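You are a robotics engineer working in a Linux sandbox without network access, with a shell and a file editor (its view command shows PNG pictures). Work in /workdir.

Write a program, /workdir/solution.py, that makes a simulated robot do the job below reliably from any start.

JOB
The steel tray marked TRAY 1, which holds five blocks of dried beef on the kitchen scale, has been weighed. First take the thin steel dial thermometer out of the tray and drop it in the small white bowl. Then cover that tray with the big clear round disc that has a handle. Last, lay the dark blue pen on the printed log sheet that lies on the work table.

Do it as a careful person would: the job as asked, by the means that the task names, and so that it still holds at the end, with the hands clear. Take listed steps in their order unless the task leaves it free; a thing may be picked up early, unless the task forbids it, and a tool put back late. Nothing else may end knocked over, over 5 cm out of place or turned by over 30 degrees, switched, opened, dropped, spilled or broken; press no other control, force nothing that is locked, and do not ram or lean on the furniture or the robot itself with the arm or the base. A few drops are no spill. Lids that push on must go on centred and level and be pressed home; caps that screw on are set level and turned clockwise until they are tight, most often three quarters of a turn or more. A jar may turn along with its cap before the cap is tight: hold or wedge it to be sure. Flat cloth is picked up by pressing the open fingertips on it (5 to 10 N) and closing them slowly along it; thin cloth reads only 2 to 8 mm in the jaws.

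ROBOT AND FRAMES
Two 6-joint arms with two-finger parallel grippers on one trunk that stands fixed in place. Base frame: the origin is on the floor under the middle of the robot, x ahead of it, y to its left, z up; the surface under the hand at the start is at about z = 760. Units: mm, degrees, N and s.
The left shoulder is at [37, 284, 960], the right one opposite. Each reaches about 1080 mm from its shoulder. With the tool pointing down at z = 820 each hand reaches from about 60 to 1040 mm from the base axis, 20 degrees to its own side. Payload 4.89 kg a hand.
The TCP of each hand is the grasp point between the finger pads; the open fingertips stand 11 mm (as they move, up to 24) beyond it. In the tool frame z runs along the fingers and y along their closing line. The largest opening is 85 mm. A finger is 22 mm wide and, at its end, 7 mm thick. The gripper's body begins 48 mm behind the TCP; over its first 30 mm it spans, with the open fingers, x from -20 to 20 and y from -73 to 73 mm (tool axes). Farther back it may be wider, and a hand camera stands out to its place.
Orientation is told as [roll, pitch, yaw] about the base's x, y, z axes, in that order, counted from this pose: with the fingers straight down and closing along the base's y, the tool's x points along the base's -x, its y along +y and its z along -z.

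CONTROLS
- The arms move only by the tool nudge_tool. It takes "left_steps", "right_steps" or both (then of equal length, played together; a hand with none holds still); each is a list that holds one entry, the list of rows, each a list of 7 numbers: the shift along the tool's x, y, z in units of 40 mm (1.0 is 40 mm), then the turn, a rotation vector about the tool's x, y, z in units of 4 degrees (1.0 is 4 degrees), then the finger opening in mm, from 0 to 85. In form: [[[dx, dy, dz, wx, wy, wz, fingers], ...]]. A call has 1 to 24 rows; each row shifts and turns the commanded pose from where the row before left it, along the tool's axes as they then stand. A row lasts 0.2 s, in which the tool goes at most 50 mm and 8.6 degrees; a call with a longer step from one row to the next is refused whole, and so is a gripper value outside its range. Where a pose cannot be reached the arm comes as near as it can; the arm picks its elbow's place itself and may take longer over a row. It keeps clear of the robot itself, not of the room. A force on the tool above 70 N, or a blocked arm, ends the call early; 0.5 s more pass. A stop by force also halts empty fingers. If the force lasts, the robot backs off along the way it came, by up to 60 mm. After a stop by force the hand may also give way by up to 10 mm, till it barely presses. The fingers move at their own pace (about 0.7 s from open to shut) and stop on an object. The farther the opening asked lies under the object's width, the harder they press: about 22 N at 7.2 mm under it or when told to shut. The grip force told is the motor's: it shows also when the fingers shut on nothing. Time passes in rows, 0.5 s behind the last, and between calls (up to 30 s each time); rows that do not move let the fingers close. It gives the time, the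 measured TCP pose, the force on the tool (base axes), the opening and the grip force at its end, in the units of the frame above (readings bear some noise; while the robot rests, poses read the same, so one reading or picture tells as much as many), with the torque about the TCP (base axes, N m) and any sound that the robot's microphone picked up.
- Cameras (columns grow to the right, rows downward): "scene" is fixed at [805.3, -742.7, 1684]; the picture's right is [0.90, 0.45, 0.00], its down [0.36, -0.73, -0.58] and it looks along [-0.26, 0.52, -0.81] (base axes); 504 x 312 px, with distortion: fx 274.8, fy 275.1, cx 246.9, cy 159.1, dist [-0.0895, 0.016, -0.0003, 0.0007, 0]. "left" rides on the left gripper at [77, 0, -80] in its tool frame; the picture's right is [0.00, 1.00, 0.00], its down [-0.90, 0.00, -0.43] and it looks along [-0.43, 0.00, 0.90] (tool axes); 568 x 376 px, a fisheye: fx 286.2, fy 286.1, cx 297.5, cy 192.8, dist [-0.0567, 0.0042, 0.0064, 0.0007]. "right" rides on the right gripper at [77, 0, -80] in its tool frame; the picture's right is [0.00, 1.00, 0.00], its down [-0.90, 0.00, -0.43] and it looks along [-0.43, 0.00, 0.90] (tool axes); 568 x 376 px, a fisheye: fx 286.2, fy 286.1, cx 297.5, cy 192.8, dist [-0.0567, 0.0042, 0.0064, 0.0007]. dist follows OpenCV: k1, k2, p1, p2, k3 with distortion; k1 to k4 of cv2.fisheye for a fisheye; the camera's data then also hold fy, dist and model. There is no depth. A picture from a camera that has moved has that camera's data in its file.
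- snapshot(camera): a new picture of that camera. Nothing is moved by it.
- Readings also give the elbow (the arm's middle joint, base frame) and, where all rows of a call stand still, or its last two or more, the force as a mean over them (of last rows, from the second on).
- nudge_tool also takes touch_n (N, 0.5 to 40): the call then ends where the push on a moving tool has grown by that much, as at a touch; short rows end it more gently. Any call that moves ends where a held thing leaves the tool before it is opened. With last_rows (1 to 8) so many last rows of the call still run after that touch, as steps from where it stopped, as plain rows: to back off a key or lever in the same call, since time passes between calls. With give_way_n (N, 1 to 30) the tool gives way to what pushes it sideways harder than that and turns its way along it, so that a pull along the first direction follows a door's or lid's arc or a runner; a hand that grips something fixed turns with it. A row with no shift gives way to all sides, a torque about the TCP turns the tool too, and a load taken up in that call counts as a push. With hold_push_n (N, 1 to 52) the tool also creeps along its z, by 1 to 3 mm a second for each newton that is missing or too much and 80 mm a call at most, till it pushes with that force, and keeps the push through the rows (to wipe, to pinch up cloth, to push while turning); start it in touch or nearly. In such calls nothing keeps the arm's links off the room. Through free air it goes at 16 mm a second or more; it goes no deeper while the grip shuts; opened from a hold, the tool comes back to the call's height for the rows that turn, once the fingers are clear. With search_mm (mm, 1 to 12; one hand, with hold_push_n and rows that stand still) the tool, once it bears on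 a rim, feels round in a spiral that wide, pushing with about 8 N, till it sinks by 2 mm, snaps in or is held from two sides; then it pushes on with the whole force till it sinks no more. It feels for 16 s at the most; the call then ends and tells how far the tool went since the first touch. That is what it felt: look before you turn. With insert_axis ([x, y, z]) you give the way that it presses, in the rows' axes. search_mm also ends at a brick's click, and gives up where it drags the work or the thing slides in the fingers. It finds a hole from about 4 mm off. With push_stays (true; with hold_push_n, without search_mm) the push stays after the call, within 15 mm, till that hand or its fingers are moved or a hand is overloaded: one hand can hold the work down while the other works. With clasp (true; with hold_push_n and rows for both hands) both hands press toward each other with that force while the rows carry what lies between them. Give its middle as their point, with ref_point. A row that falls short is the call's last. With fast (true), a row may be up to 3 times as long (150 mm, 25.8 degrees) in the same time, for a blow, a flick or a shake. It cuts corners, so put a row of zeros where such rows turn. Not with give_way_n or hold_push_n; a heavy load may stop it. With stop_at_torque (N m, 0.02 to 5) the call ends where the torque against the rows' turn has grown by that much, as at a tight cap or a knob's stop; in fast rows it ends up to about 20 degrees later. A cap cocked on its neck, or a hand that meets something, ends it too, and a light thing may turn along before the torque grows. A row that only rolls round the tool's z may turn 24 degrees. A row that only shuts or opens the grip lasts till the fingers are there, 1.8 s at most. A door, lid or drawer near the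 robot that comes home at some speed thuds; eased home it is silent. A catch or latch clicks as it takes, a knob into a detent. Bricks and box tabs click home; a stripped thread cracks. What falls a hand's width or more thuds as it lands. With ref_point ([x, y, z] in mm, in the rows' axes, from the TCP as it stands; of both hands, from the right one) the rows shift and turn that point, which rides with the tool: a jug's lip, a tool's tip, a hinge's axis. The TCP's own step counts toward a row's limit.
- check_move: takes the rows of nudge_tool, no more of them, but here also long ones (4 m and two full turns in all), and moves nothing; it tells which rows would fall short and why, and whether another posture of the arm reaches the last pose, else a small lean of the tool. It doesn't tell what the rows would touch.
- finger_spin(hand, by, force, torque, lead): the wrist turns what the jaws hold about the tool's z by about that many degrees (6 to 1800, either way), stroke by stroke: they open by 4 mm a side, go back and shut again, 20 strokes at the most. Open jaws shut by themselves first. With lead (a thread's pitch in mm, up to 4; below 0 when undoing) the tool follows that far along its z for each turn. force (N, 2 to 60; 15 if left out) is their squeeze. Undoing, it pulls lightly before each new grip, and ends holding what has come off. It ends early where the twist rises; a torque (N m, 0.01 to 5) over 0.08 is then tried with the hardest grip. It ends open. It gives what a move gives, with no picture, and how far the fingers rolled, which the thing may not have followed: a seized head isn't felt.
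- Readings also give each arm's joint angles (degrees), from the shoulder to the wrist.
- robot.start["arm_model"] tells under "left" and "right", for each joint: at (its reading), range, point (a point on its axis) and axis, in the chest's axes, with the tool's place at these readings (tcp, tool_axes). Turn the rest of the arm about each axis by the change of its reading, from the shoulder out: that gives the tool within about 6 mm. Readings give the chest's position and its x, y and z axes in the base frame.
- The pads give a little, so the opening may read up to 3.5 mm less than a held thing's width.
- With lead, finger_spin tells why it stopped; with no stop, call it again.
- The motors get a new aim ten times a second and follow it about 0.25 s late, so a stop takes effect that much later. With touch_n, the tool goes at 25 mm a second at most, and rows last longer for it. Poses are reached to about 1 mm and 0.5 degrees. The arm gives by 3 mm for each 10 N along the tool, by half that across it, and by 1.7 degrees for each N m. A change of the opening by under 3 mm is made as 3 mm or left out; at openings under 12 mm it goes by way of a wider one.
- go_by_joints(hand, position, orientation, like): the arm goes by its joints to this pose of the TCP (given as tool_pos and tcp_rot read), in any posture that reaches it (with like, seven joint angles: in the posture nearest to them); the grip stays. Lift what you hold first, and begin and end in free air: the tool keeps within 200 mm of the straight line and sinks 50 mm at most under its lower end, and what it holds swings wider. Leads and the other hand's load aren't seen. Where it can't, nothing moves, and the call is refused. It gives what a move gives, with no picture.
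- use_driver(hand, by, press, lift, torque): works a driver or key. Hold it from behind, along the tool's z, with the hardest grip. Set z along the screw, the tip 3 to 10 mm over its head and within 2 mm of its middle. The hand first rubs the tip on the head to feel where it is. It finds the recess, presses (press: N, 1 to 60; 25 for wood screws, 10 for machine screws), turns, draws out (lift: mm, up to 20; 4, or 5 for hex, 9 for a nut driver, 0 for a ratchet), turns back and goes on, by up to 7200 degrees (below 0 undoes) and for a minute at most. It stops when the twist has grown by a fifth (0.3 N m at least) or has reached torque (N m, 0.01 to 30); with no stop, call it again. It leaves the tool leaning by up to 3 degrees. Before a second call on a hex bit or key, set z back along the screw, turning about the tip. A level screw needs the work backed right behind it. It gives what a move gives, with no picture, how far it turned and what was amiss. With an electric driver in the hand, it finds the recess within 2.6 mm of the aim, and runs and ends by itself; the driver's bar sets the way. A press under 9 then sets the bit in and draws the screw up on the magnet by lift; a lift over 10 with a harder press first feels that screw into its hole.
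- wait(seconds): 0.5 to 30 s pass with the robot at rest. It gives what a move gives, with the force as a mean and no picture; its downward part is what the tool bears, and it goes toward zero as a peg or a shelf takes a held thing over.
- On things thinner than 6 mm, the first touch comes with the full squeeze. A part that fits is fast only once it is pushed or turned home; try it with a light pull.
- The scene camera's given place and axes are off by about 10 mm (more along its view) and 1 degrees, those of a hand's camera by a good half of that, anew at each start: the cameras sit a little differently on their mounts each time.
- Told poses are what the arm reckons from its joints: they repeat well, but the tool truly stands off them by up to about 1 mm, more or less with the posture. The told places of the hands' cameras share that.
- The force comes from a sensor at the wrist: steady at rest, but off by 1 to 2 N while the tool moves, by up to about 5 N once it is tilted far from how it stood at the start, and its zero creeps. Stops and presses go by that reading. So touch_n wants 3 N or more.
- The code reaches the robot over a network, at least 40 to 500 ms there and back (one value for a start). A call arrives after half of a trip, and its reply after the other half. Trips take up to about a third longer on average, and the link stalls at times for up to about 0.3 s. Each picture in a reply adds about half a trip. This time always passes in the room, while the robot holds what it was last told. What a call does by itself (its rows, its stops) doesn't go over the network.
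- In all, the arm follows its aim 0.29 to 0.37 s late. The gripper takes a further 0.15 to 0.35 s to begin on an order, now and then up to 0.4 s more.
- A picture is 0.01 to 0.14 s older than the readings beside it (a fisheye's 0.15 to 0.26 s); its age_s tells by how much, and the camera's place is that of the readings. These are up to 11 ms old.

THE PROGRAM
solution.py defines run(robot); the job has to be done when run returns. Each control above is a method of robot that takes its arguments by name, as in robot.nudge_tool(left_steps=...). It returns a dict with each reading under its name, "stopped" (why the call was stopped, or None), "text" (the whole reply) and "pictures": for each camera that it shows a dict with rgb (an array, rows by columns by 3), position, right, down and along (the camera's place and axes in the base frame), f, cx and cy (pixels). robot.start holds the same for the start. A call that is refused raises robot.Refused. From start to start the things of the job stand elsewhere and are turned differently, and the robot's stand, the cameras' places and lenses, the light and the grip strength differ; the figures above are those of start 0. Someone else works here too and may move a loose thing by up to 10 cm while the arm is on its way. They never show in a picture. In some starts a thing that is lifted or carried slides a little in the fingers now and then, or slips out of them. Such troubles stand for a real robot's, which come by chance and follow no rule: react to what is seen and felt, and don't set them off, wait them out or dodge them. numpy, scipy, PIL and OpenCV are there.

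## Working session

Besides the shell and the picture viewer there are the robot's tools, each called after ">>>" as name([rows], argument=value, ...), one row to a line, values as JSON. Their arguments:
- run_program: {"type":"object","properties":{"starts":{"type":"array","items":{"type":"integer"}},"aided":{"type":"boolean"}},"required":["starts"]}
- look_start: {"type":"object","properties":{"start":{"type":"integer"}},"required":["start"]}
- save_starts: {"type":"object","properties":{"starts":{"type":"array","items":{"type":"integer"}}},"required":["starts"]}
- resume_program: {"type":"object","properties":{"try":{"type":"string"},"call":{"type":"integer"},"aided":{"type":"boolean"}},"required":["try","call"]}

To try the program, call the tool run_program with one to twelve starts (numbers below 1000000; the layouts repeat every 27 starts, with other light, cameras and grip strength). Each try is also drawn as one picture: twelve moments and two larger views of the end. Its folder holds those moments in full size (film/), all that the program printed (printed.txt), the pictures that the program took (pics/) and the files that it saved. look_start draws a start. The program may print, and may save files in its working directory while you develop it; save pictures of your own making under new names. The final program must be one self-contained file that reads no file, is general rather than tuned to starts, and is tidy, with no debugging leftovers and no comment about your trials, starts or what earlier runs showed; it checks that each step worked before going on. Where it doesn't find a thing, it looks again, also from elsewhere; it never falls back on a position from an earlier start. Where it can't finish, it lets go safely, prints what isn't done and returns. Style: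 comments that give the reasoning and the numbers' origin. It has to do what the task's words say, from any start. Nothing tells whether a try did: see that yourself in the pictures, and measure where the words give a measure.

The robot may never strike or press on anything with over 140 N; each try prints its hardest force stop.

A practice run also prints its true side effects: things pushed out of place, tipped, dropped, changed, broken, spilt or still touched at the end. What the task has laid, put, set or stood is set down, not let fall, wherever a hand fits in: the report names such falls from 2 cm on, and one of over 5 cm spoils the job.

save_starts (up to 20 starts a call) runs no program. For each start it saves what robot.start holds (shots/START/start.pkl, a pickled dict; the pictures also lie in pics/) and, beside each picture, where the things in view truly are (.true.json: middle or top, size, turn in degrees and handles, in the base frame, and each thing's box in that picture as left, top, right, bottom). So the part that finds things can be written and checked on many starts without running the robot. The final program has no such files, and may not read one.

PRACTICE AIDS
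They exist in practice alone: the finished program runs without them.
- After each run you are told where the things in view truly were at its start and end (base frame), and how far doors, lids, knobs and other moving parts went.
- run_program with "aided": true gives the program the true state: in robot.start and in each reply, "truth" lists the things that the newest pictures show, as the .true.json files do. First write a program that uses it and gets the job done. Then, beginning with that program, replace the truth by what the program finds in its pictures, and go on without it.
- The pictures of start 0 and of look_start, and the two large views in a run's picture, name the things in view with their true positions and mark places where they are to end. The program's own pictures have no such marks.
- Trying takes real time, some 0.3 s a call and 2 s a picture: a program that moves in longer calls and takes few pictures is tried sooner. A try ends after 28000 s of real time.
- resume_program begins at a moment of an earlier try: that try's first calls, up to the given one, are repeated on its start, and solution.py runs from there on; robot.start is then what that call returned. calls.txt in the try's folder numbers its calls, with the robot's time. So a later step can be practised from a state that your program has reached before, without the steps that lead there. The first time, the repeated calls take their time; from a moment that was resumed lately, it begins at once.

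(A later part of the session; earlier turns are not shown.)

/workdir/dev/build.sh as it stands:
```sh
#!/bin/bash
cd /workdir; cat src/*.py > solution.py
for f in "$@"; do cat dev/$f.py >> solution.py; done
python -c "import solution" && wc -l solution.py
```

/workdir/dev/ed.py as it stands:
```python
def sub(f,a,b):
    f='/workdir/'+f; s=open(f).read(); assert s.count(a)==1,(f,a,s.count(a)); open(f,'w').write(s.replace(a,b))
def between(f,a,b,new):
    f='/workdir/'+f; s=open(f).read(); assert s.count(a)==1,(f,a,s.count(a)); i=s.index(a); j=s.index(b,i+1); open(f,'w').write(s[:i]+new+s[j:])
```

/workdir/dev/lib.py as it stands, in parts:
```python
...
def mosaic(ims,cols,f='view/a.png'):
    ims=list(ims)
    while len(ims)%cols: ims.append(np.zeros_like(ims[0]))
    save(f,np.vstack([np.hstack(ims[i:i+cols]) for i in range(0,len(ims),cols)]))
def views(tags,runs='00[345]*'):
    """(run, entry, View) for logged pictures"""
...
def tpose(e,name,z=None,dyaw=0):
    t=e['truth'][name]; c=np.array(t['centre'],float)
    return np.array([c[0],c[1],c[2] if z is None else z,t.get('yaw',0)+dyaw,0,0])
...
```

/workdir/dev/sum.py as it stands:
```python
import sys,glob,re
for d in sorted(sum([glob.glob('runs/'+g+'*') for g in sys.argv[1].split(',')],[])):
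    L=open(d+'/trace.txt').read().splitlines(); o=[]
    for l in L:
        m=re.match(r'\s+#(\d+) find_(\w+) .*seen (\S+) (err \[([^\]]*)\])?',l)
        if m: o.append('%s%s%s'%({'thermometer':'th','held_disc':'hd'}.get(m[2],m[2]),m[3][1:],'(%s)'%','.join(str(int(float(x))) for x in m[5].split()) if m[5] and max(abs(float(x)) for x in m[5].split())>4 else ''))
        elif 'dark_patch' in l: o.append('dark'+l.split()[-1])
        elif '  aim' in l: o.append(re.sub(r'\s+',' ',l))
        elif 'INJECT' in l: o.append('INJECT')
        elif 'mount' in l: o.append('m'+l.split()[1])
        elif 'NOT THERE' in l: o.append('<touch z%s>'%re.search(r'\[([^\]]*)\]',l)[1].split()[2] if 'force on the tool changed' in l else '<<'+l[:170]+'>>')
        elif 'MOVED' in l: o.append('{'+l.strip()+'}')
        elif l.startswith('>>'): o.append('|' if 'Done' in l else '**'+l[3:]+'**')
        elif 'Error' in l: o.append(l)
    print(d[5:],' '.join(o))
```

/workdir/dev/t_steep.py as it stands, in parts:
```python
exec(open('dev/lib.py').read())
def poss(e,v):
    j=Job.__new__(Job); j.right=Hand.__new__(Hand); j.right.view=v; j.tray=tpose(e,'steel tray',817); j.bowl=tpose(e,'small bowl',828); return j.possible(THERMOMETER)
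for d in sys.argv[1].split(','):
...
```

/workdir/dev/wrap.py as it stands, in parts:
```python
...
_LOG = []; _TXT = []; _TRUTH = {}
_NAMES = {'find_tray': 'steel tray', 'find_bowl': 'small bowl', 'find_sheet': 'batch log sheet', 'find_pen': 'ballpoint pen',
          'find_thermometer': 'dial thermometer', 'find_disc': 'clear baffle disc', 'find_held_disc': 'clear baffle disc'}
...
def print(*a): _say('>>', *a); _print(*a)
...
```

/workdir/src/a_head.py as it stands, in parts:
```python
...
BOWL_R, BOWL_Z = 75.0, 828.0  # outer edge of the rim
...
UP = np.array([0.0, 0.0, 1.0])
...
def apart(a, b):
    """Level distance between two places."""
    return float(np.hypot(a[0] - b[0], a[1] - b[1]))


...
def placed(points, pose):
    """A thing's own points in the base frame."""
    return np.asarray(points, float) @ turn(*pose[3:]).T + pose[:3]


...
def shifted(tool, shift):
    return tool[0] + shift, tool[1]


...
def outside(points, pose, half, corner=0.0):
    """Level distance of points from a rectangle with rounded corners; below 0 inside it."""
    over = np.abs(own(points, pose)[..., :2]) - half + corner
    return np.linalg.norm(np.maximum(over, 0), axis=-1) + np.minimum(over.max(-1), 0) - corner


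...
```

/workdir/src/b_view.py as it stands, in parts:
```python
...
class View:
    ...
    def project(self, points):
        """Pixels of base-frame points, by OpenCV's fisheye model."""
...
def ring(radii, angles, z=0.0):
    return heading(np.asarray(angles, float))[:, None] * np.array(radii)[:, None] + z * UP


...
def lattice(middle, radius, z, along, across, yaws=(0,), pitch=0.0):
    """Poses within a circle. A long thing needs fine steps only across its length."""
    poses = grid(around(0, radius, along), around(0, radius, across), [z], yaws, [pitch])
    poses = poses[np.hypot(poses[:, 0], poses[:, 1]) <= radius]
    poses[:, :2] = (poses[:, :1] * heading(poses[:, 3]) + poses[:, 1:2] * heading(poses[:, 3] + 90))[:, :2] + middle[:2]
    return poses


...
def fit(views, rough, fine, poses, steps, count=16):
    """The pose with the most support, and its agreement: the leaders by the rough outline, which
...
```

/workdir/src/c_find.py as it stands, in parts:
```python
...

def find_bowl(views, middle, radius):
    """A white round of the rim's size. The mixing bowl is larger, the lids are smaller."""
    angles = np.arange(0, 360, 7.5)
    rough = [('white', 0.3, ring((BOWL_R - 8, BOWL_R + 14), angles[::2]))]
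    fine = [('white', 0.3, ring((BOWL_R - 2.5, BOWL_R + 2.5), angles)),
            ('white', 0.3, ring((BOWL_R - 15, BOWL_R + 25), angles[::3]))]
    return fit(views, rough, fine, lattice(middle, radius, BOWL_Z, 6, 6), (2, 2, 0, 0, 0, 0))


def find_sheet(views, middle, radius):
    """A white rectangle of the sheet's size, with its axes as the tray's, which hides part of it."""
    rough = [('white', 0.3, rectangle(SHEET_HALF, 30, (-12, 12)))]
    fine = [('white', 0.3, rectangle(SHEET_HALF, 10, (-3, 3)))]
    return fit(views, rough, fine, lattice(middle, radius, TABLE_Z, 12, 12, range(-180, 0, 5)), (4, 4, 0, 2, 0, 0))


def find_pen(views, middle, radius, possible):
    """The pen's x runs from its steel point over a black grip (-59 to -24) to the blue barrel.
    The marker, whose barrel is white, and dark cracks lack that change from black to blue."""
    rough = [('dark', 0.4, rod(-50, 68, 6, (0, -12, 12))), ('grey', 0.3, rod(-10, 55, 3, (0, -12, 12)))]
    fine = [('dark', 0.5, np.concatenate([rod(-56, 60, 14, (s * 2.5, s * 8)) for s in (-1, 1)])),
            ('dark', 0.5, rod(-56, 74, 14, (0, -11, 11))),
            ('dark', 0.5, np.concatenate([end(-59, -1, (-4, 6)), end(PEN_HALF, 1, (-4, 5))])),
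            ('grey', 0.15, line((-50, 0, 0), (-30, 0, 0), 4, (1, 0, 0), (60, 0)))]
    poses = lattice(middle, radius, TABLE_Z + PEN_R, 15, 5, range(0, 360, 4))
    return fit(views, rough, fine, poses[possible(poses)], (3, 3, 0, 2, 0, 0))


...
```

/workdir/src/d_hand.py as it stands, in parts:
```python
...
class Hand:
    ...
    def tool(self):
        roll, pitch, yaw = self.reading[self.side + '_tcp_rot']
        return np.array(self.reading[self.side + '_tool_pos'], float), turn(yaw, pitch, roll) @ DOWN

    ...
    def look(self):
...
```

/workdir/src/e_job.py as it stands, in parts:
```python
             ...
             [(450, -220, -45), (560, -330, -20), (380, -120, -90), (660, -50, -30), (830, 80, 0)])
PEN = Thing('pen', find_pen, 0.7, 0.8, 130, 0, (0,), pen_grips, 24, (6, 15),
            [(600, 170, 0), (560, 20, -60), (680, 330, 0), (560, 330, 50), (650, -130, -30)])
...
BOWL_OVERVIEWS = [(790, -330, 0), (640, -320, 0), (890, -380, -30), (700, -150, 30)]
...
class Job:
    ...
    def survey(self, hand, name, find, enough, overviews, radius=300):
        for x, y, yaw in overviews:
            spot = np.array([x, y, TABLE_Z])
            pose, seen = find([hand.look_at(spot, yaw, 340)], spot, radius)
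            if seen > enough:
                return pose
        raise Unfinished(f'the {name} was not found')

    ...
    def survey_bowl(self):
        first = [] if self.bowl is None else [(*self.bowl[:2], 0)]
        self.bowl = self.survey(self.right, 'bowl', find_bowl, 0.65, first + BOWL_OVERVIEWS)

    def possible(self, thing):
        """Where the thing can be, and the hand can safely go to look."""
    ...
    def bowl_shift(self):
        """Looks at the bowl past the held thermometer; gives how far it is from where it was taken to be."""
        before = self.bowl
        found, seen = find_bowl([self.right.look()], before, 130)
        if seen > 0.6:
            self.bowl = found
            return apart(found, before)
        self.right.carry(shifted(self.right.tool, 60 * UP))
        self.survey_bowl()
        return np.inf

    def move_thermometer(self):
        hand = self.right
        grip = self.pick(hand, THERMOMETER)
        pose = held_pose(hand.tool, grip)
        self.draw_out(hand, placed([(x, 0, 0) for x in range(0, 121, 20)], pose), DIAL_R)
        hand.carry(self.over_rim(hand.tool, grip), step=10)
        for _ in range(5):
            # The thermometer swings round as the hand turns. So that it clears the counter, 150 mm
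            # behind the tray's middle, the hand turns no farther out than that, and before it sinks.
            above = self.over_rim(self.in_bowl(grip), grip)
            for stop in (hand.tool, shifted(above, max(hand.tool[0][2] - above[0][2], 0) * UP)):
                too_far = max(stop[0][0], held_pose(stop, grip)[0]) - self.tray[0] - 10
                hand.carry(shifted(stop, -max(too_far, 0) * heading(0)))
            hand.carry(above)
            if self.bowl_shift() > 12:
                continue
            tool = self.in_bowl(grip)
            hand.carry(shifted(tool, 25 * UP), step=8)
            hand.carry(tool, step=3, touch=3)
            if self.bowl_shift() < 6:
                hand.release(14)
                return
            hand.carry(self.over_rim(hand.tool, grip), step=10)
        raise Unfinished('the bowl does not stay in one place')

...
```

```bash
cd /workdir && python dev/sum.py 012; cut -c1-170 runs/012_start21/trace.txt | sed -n 8,75p
```

```text
012_start20 m0.73 tray.68(-5,0,0)  aim [-0.12 -0.49 -0. ] left [-1.8 0.8] m0.85 bowl.91  aim [-0.14 -0.34 0. ] left [-0.5 -1.5] th.79 th.79 bowl.93 bowl.83 bowl.94 dark0.30 | disc.76 disc.95 hd.34 hd.34 hd.33 hd.32 hd.32 <touch z853.> tray.68 disc.73 | sheet.73 pen.94 pen.97 sheet.73 pen.91(1,-18,0) |
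012_start21 m0.85 tray.72  aim [-0.21 -0.07 0. ] left [-1.9 0.5] m0.86 bowl.99  aim [-0.69 -0.06 0. ] left [ 0. -1.] th.87 th.87 bowl.77 bowl.56 bowl.98 << 75.6 r [ 844. -343. 1060.] yaw -81 lean 13 w 7.2 F [2. 0. 0.] el 4 NOT THERE [ 849. -342. 1060.] >> bowl.76 bowl.36(-14,0,0) bowl.98 << 96.1 r [ 844. -343. 1059.] yaw -82 lean 13 w 7.2 F [ 1. -0.  1.] el 5 NOT THERE [ 849. -342. 1059.] >> bowl.75 bowl.38(-14,1,0) bowl.98 <<116.8 r [ 843. -343. 1060.] yaw -82 lean 13 w 7.2 F [0. 0. 0.] el 1 NOT THERE [ 849. -342. 1061.] >> bowl.75 bowl.57 bowl.98 <<137.4 r [ 844. -343. 1058.] yaw -81 lean 13 w 7.2 F [ 1. -0.  1.] el 6 NOT THERE [ 849. -342. 1060.] >> bowl.76 bowl.57 bowl.98 **Stopped, because the bowl does not stay in one place. Not done: thermometer into the bowl, disc onto the tray, pen onto the log sheet.**
012_start22 m0.80 tray.70  aim [ 0.04 -0.29 -0. ] left [-1.5 -0.8] m0.88 bowl.97  aim [-0.34 -0.55 -0. ] left [ 0. -0.8] th.82 th.86 bowl.90 bowl.80 bowl.95 dark0.32 | disc.76 disc.94 hd.72 hd.74 hd.65 hd.73 hd.77 <touch z859.> tray.67 disc.68 | sheet.74 pen.92 pen.94 **The pen was not gripped well; looking again.** pen.94 pen.95 sheet.74 pen.96 |
012_start23 m0.72 tray.71  aim [ 0.15 -0.17 0. ] left [-1.7 -0.2] m0.88 bowl.97  aim [ 0.06 0.52 -0. ] left [ 0.2 -1. ] th.86 th.88 bowl.82 bowl.59 bowl.98 bowl.82 bowl.55 bowl.98 bowl.78 <touch z855.> bowl.66 bowl.91 dark0.38 | disc.89 disc.94 hd.74 hd.47 hd.56 hd.59 hd.68 <touch z854.> tray.70 disc.71 | sheet.75 pen.96 pen.98 sheet.74 pen.97 |
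012_start24 m0.82 tray.75  aim [-0.24 0.02 0. ] left [-3.1 1.2] m0.85 bowl.96  aim [-0. 0.18 -0. ] left [ 0. -1.] th.76 th.89 bowl.86 bowl.70 bowl.92 dark0.40 | disc.91 disc.96 hd.48 hd.48 hd.49 hd.47 hd.38 <touch z854.> tray.70 disc.79 | sheet.76 pen.98 pen.99 sheet.76 pen.98 |
012_start25 m0.83 tray.72  aim [-0.16 -0.12 -0. ] left [-2.1 0.5] m0.88 bowl.98  aim [ 0.2 -0.57 -0. ] left [-0.2 -0.8] th.82 th.89 bowl.78 bowl.73 bowl.87 dark0.31 | disc.84 disc.92 hd.51 hd.51 hd.59(5,-1,-2) hd.35 hd.59 <touch z863.> tray.71 disc.73 | sheet.77 pen.92 pen.84 sheet.75 pen.92 |
  mount 0.86 [-3.3 -0.   6.7]
  #4 find_bowl [ 899. -342.  828.    0.    0.    0.] seen 0.99 err [-0. -4.  0.] true yaw 29.0 tilt 0 0.1s
 22.1 r [ 746. -356. 1074.] yaw 90 lean 32 w 85.1 F [-2.  2. -1.] el 99 
  aim [-0.69 -0.06  0.  ] left [ 0. -1.]
 26.7 r [ 741. -170. 1079.] yaw -0 lean 20 w 85.1 F [-1.  2. -0.] el 81 
  #6 find_thermometer [ 850. -186.  819.   94.    0.    0.] seen 0.87 err [0. 0. 0.] true yaw 4.0 tilt 90 7.6s
 33.4 r [ 803. -188.  918.] yaw 4 lean 25 w 85.1 F [-2.  2. -0.] el 88 
 35.4 r [ 850. -186.  929.] yaw 4 lean 0 w 85.1 F [0. 1. 0.] el 50 
  #8 find_thermometer [ 849. -186.  819.   94.    0.    0.] seen 0.87 err [-0. -0.  0.] true yaw 4.0 tilt 90 6.4s
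 41.1 r [ 849. -186.  908.] yaw 4 lean 0 w 23.6 F [0. 1. 0.] el 51 
 42.2 r [ 848. -187.  908.] yaw 4 lean 0 w 23.6 F [1. 1. 0.] el 52 
 44.8 r [ 849. -186.  870.] yaw 4 lean 0 w 23.6 F [0. 0. 1.] el 54 
 47.5 r [ 848. -186.  848.] yaw 4 lean 0 w 23.6 F [0. 0. 0.] el 55 
 49.2 r [ 848. -186.  848.] yaw 4 lean 0 w 7.2 F [0. 0. 0.] el 55 
 51.0 r [ 848. -186.  887.] yaw 4 lean 0 w 7.2 F [ 0.  1. -0.] el 53 
 52.1 r [ 848. -186.  887.] yaw 4 lean 0 w 7.2 F [1. 1. 0.] el 53 
 56.2 r [ 850. -342.  901.] yaw -84 lean 15 w 7.2 F [2. 0. 0.] el 37 
 57.3 r [ 848. -342.  902.] yaw -85 lean 15 w 7.2 F [1. 0. 0.] el 38 
  #9 find_bowl [ 899. -335.  828.    0.    0.    0.] seen 0.77 err [0. 2. 0.] true yaw 29.0 tilt 0 0.0s
 59.2 r [ 850. -340.  878.] yaw -84 lean 15 w 7.2 F [ 1. -0.  0.] el 39 
 61.9 r [ 849. -339.  854.] yaw -84 lean 15 w 7.2 F [2. 0. 0.] el 41 
  #10 find_bowl [ 897. -339.  828.    0.    0.    0.] seen 0.56 err [-2. -2.  0.] true yaw 29.0 tilt 0 0.0s
 63.7 r [ 849. -339.  914.] yaw -84 lean 15 w 7.2 F [ 2.  0. -0.] el 35 
 68.5 r [ 740. -351. 1060.] yaw 0 lean 28 w 7.2 F [-2.  2. -1.] el 98 
  #11 find_bowl [ 899. -338.  828.    0.    0.    0.] seen 0.98 err [ 0. -1.  0.] true yaw 29.0 tilt 0 0.1s
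 69.9 r [ 740. -351. 1060.] yaw -0 lean 28 w 7.2 F [-2.  2. -1.] el 98 
 71.0 r [ 740. -351. 1060.] yaw -0 lean 28 w 7.2 F [-2.  2. -1.] el 98 
 75.6 r [ 844. -343. 1060.] yaw -81 lean 13 w 7.2 F [2. 0. 0.] el 4 NOT THERE [ 849. -342. 1060.] 
 77.9 r [ 849. -342.  901.] yaw -85 lean 15 w 7.2 F [ 2. -0.  0.] el 37 
  #12 find_bowl [ 899. -336.  828.    0.    0.    0.] seen 0.76 err [-0.  1.  0.] true yaw 29.0 tilt 0 0.0s
 79.7 r [ 849. -341.  879.] yaw -85 lean 15 w 7.2 F [ 1. -0.  0.] el 39 
 82.4 r [ 849. -340.  853.] yaw -84 lean 15 w 7.2 F [ 2. -0.  0.] el 42 
  #13 find_bowl [ 884. -338.  828.    0.    0.    0.] seen 0.36 err [-14.  -0.   0.] true yaw 29.0 tilt 0 0.0s
 84.2 r [ 848. -340.  914.] yaw -84 lean 15 w 7.2 F [ 1.  0. -0.] el 36 
 89.0 r [ 740. -353. 1059.] yaw -0 lean 28 w 7.2 F [-1.  2. -1.] el 98 
  #14 find_bowl [ 899. -338.  828.    0.    0.    0.] seen 0.98 err [ 0. -1.  0.] true yaw 29.0 tilt 0 0.1s
 90.4 r [ 740. -353. 1059.] yaw -0 lean 28 w 7.2 F [-2.  2. -1.] el 98 
 91.6 r [ 740. -353. 1059.] yaw -0 lean 28 w 7.2 F [-2.  2. -1.] el 98 
 96.1 r [ 844. -343. 1059.] yaw -82 lean 13 w 7.2 F [ 1. -0.  1.] el 5 NOT THERE [ 849. -342. 1059.] 
 98.5 r [ 849. -343.  902.] yaw -85 lean 15 w 7.2 F [ 1. -0. -0.] el 37 
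  #15 find_bowl [ 898. -336.  828.    0.    0.    0.] seen 0.75 err [-1.  1.  0.] true yaw 29.0 tilt 0 0.0s
100.3 r [ 848. -340.  879.] yaw -85 lean 15 w 7.2 F [ 2. -0.  0.] el 40 
103.0 r [ 849. -340.  854.] yaw -84 lean 15 w 7.2 F [2. 0. 1.] el 41 
  #16 find_bowl [ 885. -336.  828.    0.    0.    0.] seen 0.38 err [-14.   1.   0.] true yaw 29.0 tilt 0 0.0s
104.8 r [ 848. -340.  914.] yaw -84 lean 15 w 7.2 F [ 1. -0.  0.] el 35 
109.6 r [ 740. -352. 1061.] yaw 0 lean 28 w 7.2 F [-2.  2. -1.] el 98 
  #17 find_bowl [ 899. -338.  828.    0.    0.    0.] seen 0.98 err [ 0. -1.  0.] true yaw 29.0 tilt 0 0.1s
111.0 r [ 740. -352. 1061.] yaw -0 lean 28 w 7.2 F [-2.  2. -1.] el 98 
112.2 r [ 740. -352. 1061.] yaw -0 lean 28 w 7.2 F [-2.  2. -1.] el 98 
116.8 r [ 843. -343. 1060.] yaw -82 lean 13 w 7.2 F [0. 0. 0.] el 1 NOT THERE [ 849. -342. 1061.] 
119.2 r [ 850. -342.  902.] yaw -84 lean 15 w 7.2 F [1. 0. 1.] el 37 
  #18 find_bowl [ 899. -335.  828.    0.    0.    0.] seen 0.75 err [0. 2. 0.] true yaw 29.0 tilt 0 0.0s
121.0 r [ 849. -340.  878.] yaw -85 lean 15 w 7.2 F [ 2. -0.  1.] el 40 
123.7 r [ 849. -340.  854.] yaw -84 lean 15 w 7.2 F [ 2. -1.  1.] el 41 
  #19 find_bowl [ 897. -338.  828.    0.    0.    0.] seen 0.57 err [-2. -1.  0.] true yaw 29.0 tilt 0 0.0s
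125.5 r [ 850. -340.  914.] yaw -84 lean 15 w 7.2 F [2. 0. 0.] el 34 
130.3 r [ 739. -351. 1060.] yaw 0 lean 28 w 7.2 F [-2.  2. -1.] el 98 
  #20 find_bowl [ 899. -338.  828.    0.    0.    0.] seen 0.98 err [ 0. -0.  0.] true yaw 29.0 tilt 0 0.1s
131.7 r [ 739. -351. 1060.] yaw 0 lean 28 w 7.2 F [-1.  2. -1.] el 98 
132.9 r [ 739. -351. 1060.] yaw 0 lean 28 w 7.2 F [-1.  2. -1.] el 98 
137.4 r [ 844. -343. 1058.] yaw -81 lean 13 w 7.2 F [ 1. -0.  1.] el 6 NOT THERE [ 849. -342. 1060.] 
139.8 r [ 850. -342.  903.] yaw -85 lean 15 w 7.2 F [ 1. -1.  0.] el 37 
  #21 find_bowl [ 899. -335.  828.    0.    0.    0.] seen 0.76 err [0. 2. 0.] true yaw 29.0 tilt 0 0.0s
141.8 r [ 849. -340.  878.] yaw -85 lean 15 w 7.2 F [ 2. -0.  1.] el 39 
144.5 r [ 849. -340.  854.] yaw -85 lean 15 w 7.2 F [1. 0. 1.] el 42 
  #22 find_bowl [ 897. -337.  828.    0.    0.    0.] seen 0.57 err [-2.  0.  0.] true yaw 29.0 tilt 0 0.0s
146.3 r [ 849. -340.  914.] yaw -85 lean 15 w 7.2 F [ 2. -0.  1.] el 35 
151.1 r [ 741. -353. 1060.] yaw -0 lean 28 w 7.2 F [-1.  2. -1.] el 98 
```

```bash
cd /workdir && cat > dev/t1.py <<'E'
exec(open('dev/lib.py').read())
ims=[]
for r,e,v in views('bowl','012_start2[1345]'):
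    if e['st']['right_grip_width']>20 or v.tool[0][2]>1000: continue
    p,s=e['found'][0][1:]
    im=np.array(e['pic']['rgb']).copy(); b=tpose(e,'small bowl',828)
    for q in v.project(placed(ring([BOWL_R],range(0,360,10))[:,0],b)): cv2.circle(im,tuple(int(x) for x in q),1,(255,0,0),-1)
    cv2.putText(im,'%s z%.0f %.2f'%(r[4:],v.tool[0][2],s),(5,20),0,0.6,(255,255,0),2); ims.append(im)
print(len(ims))
mosaic([ims[i] for i in (0,1,3,10,11,15,17,19,18)],3)
E
python dev/t1.py
```

```text
20
```

View /workdir/view/a.png

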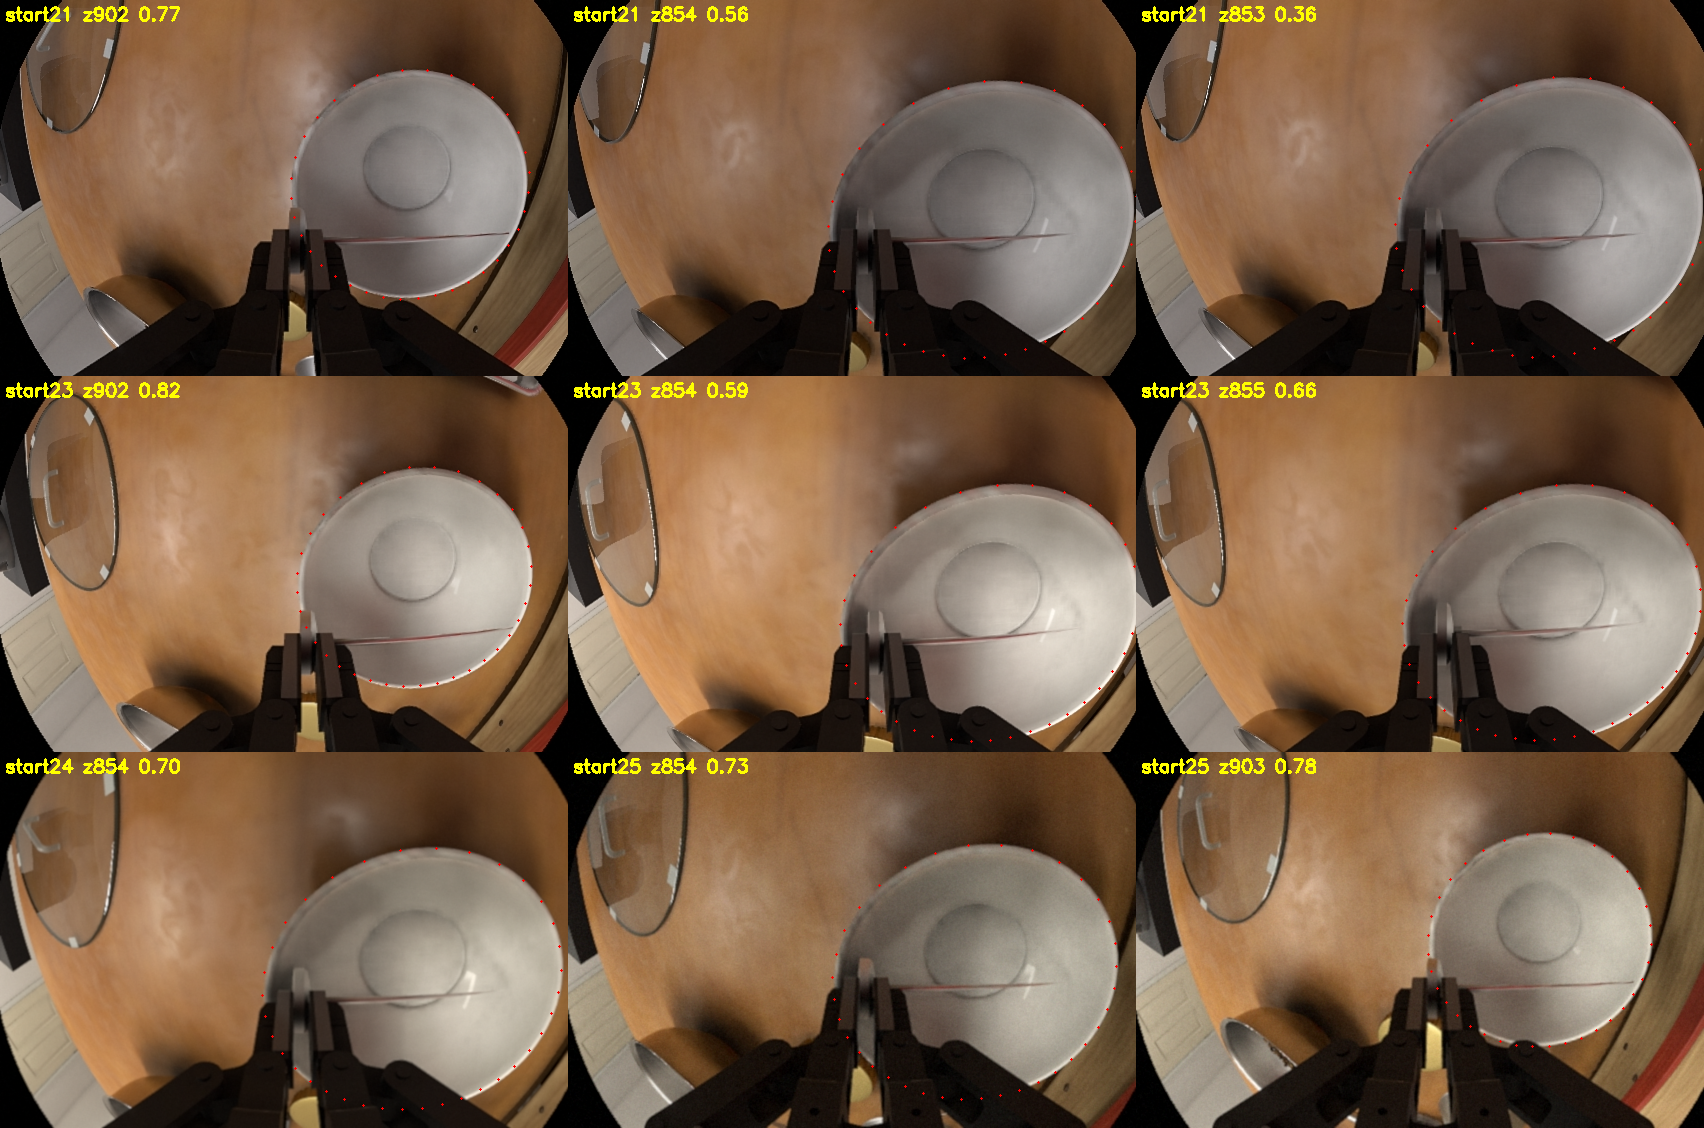

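```bash
cd /workdir && cat > dev/t_bowl.py <<'E'
exec(open('dev/lib.py').read())
angles=np.arange(0,360,7.5)
def mk(cues,step=0.3):
    rough=[(c,step,ring((BOWL_R-8,BOWL_R+14),angles[::2])) for c in cues[:1]]
    fine=[(cues[0],step,ring((BOWL_R-2.5,BOWL_R+2.5),angles)),(cues[1],step,ring((BOWL_R-15,BOWL_R+25),angles[::3]))]
    return rough,fine
V={'white':mk(['white','white']),'grey':mk(['grey','grey'],0.2),'gw':mk(['grey','white'],0.2),'grey.15':mk(['grey','grey'],0.15),'white.15':mk(['white','white'],0.15)}
R={}
for r,e,v in views('bowl','0[01]*'):
    if 'small bowl' not in e['truth'] or e['cam']!='right': continue
    b=tpose(e,'small bowl',828); z=v.tool[0][2]; held=e['st']['right_grip_width']<20
    kind='over' if z>1000 else 'check' if not held else 'above' if z>875 else 'in'
    for n,(ro,fi) in V.items():
        P=lattice(b+np.r_[2.5,2.5,0,0,0,0],300 if z>1000 else 130,BOWL_Z,6,6)
        p,s=fit([v],ro,fi,P,(2,2,0,0,0,0))
        Q=P[np.hypot(*(P[:,:2]-b[:2]).T)>(130 if z>1000 else 40)]
        q,f=fit([v],ro,fi,Q,(0.5,0.5,0,0,0,0),count=4)
        R.setdefault((kind,n),[]).append((s,apart(p,b),f))
for k in sorted(R):
    a=np.array(R[k]); print(k,len(a),'seen',np.sort(a[:,0])[:5],'err',np.sort(a[:,1])[-4:],'false',np.sort(a[:,2])[-3:])
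E
time python dev/t_bowl.py
```

```text
('above', 'grey') 29 seen [0.78 0.82 0.83 0.83 0.83] err [2.69 2.69 3.29 3.34] false [0.46 0.46 0.47]
('above', 'grey.15') 29 seen [0.82 0.86 0.88 0.88 0.88] err [3.4  3.54 3.64 3.91] false [0.51 0.51 0.51]
('above', 'gw') 29 seen [0.8  0.8  0.8  0.8  0.81] err [2.61 2.66 2.69 2.8 ] false [0.41 0.42 0.49]
('above', 'white') 29 seen [0.75 0.75 0.76 0.76 0.77] err [2.93 3.16 3.2  3.26] false [0.38 0.39 0.43]
('above', 'white.15') 29 seen [0.84 0.84 0.85 0.85 0.85] err [3.54 3.54 3.75 4.03] false [0.45 0.45 0.54]
('check', 'grey') 46 seen [0.91 0.91 0.92 0.93 0.93] err [2.37 2.37 2.69 3.05] false [0.38 0.39 0.39]
('check', 'grey.15') 46 seen [0.95 0.95 0.96 0.96 0.96] err [2.61 2.69 2.7  3.26] false [0.41 0.42 0.42]
('check', 'gw') 46 seen [0.84 0.86 0.86 0.88 0.88] err [2.55 2.61 2.61 2.66] false [0.45 0.45 0.46]
('check', 'white') 46 seen [0.85 0.85 0.86 0.87 0.87] err [2.75 2.8  2.85 3.01] false [0.41 0.43 0.43]
('check', 'white.15') 46 seen [0.87 0.88 0.9  0.9  0.91] err [3.25 3.4  3.54 3.82] false [0.51 0.53 0.54]
('in', 'grey') 26 seen [0.63 0.63 0.63 0.64 0.65] err [2.25 2.26 2.3  3.69] false [0.36 0.38 0.43]
('in', 'grey.15') 26 seen [0.67 0.67 0.68 0.68 0.69] err [2.3  2.61 3.47 3.69] false [0.4  0.4  0.48]
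('in', 'gw') 26 seen [0.57 0.58 0.59 0.59 0.61] err [2.51 2.92 3.36 3.81] false [0.4  0.43 0.45]
('in', 'white') 26 seen [0.55 0.55 0.56 0.56 0.56] err [3.81 4.37 4.37 4.43] false [0.36 0.4  0.42]
('in', 'white.15') 26 seen [0.62 0.62 0.62 0.63 0.64] err [4.53 4.67 4.7  5.02] false [0.49 0.49 0.49]
('over', 'grey') 54 seen [0.75 0.78 0.79 0.85 0.86] err [4.26 4.5  5.27 5.35] false [0.61 0.61 0.61]
('over', 'grey.15') 54 seen [0.83 0.84 0.86 0.91 0.91] err [4.5  4.5  5.06 5.35] false [0.61 0.62 0.66]
('over', 'gw') 54 seen [0.76 0.8  0.81 0.86 0.88] err [4.26 4.5  5.27 5.35] false [0.65 0.66 0.68]
('over', 'white') 54 seen [0.8  0.91 0.92 0.92 0.92] err [4.51 4.53 4.61 5.15] false [0.62 0.65 0.66]
('over', 'white.15') 54 seen [0.9  0.97 0.97 0.98 0.98] err [4.7  4.72 4.78 5.32] false [0.57 0.66 0.74]
real	1m6.695s
user	1m4.514s
sys	0m1.104s
```

```bash
cd /workdir && cat > dev/e1.py <<'E'
exec(open('dev/ed.py').read())
between('src/c_find.py','def find_bowl','def find_sheet','''def find_bowl(views, middle, radius):
    """A colourless round of the rim's size; in the hand's shadow it is no lighter than the table.
    The mixing bowl is larger, the lids are smaller."""
    angles = np.arange(0, 360, 7.5)
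    rough = [('grey', 0.2, ring((BOWL_R - 8, BOWL_R + 14), angles[::2]))]
    fine = [('grey', 0.2, ring((BOWL_R - 2.5, BOWL_R + 2.5), angles)),
            ('grey', 0.2, ring((BOWL_R - 15, BOWL_R + 25), angles[::3]))]
    return fit(views, rough, fine, lattice(middle, radius, BOWL_Z, 6, 6), (2, 2, 0, 0, 0, 0))


''')
sub('src/e_job.py','''        first = [] if self.bowl is None else [(*self.bowl[:2], 0)]
        self.bowl = self.survey(self.right, 'bowl', find_bowl, 0.65, first + BOWL_OVERVIEWS)''','''        # The bowl agrees by about 0.9; other round things by 0.6 at most.
        first = [] if self.bowl is None else [(*self.bowl[:2], 0)]
        self.bowl = self.survey(self.right, 'bowl', find_bowl, 0.7, first + BOWL_OVERVIEWS)''')
sub('src/e_job.py','''        """Looks at the bowl past the held thermometer; gives how far it is from where it was taken to be."""
        before = self.bowl
        found, seen = find_bowl([self.right.look()], before, 130)
        if seen > 0.6:''','''        """Looks at the bowl past the held thermometer; gives how far it is from where it was taken
        to be. The fingers hide much of it, but even a weak fit does not land on that place by chance."""
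        before = self.bowl
        found, seen = find_bowl([self.right.look()], before, 130)
        if seen > (0.3 if apart(found, before) < 6 else 0.6):''')
sub('src/e_job.py','shifted(above, max(hand.tool[0][2] - above[0][2], 0) * UP)):','shifted(above, np.clip(hand.tool[0][2] - above[0][2], 0, 80) * UP)):')
E
python dev/e1.py
cat > dev/t_pen.py <<'E'
exec(open('dev/lib.py').read())
R={}; ims=[]
for r,e,v in views('pen,sheet','0[01]*'):
    fs=[f for f in e.get('found',[]) if f[0]=='find_pen']
    if 'ballpoint pen' not in e['truth'] or e['cam']!='left' or not fs: continue
    j=Job.__new__(Job); j.tray=tpose(e,'steel tray',817); P=j.possible(PEN)
    b=tpose(e,'ballpoint pen'); z=v.tool[0][2]
    mid=v.tool[0]+v.tool[1][:,2]*(z-760)/-v.tool[1][2,2]
    kind='sheet' if e['tag']=='sheet' else 'over' if z>1000 else 'close'
    rad={'sheet':200,'over':320,'close':130}[kind]
    p,s=find_pen([v],mid,rad,P)
    q,f=find_pen([v],mid,rad,lambda ps:P(ps)&(outside(ps[:,:3],b,(90,10))>35)&(outside(ps[:,:3],b+np.r_[0,0,0,90,0,0],(90,10))>35))
    R.setdefault(kind,[]).append((s,apart(p,b),f))
    if s<0.88 or apart(p,b)>10 or f>0.66:
        im=np.array(e['pic']['rgb']).copy()
        for pp,c in ((p,(255,0,0)),(q,(0,255,0))):
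            for x in v.project(placed([(-78,0,0),(-59,0,0),(78,0,0)],pp)): cv2.circle(im,tuple(int(t) for t in x),2,c,-1)
        cv2.putText(im,'%s %s %.2f e%.0f f%.2f'%(r,kind,s,apart(p,b),f),(5,20),0,0.6,(255,255,0),2); ims.append(im)
for k in sorted(R):
    a=np.array(R[k]); print(k,len(a),'seen',np.sort(a[:,0])[:5],'err',np.sort(a[:,1])[-4:],'false',np.sort(a[:,2])[-5:])
print(len(ims)); mosaic(ims[-9:],3)
E
time python dev/t_pen.py
```

```text
close 30 seen [0.84 0.87 0.89 0.9  0.92] err [ 4.13  4.66  5.94 18.28] false [0.62 0.62 0.66 0.67 0.68]
over 47 seen [0.87 0.89 0.9  0.9  0.9 ] err [ 8.15  8.88 19.07 19.42] false [0.68 0.69 0.7  0.72 0.85]
15
real	2m18.381s
user	2m25.005s
sys	0m1.408s
```

View /workdir/view/a.png

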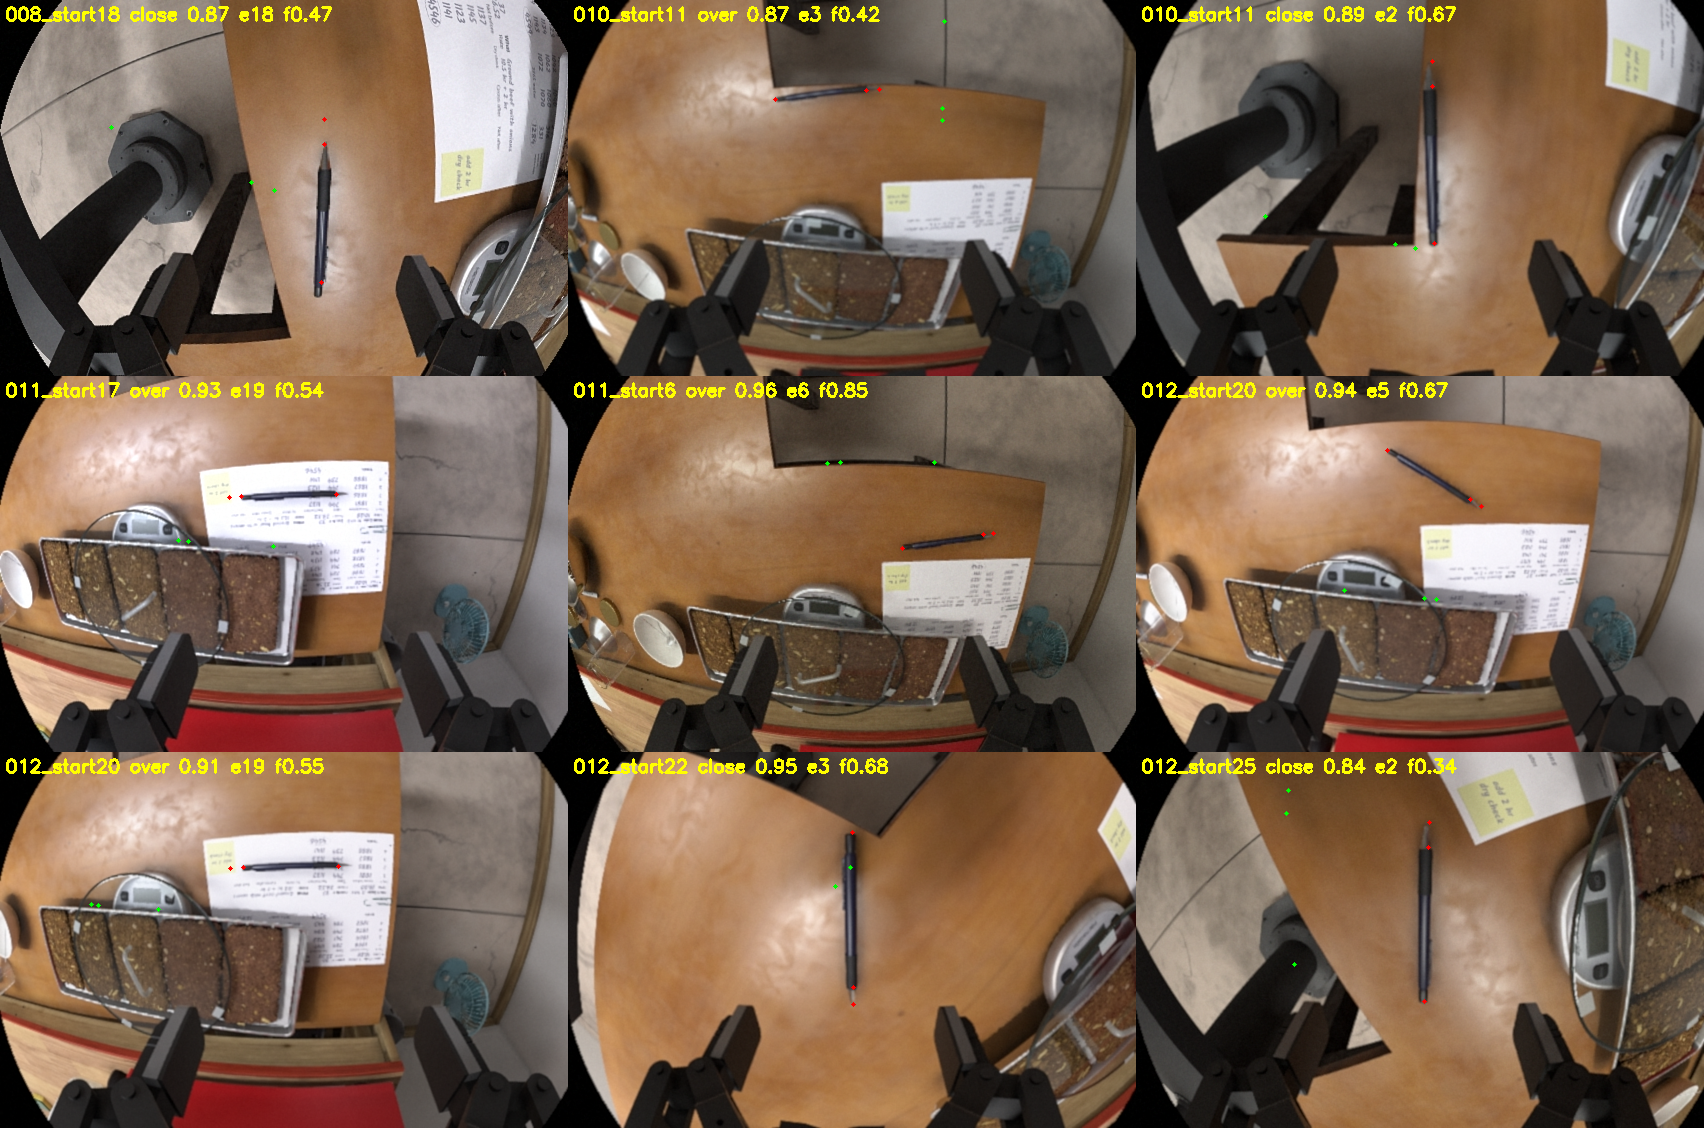

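```bash
cd /workdir && sed -i "s/PEN = Thing('pen', find_pen, 0.7, 0.8, /PEN = Thing('pen', find_pen, 0.7, 0.76, /" src/e_job.py && dev/build.sh wrap
```

```text
1206 solution.py
```

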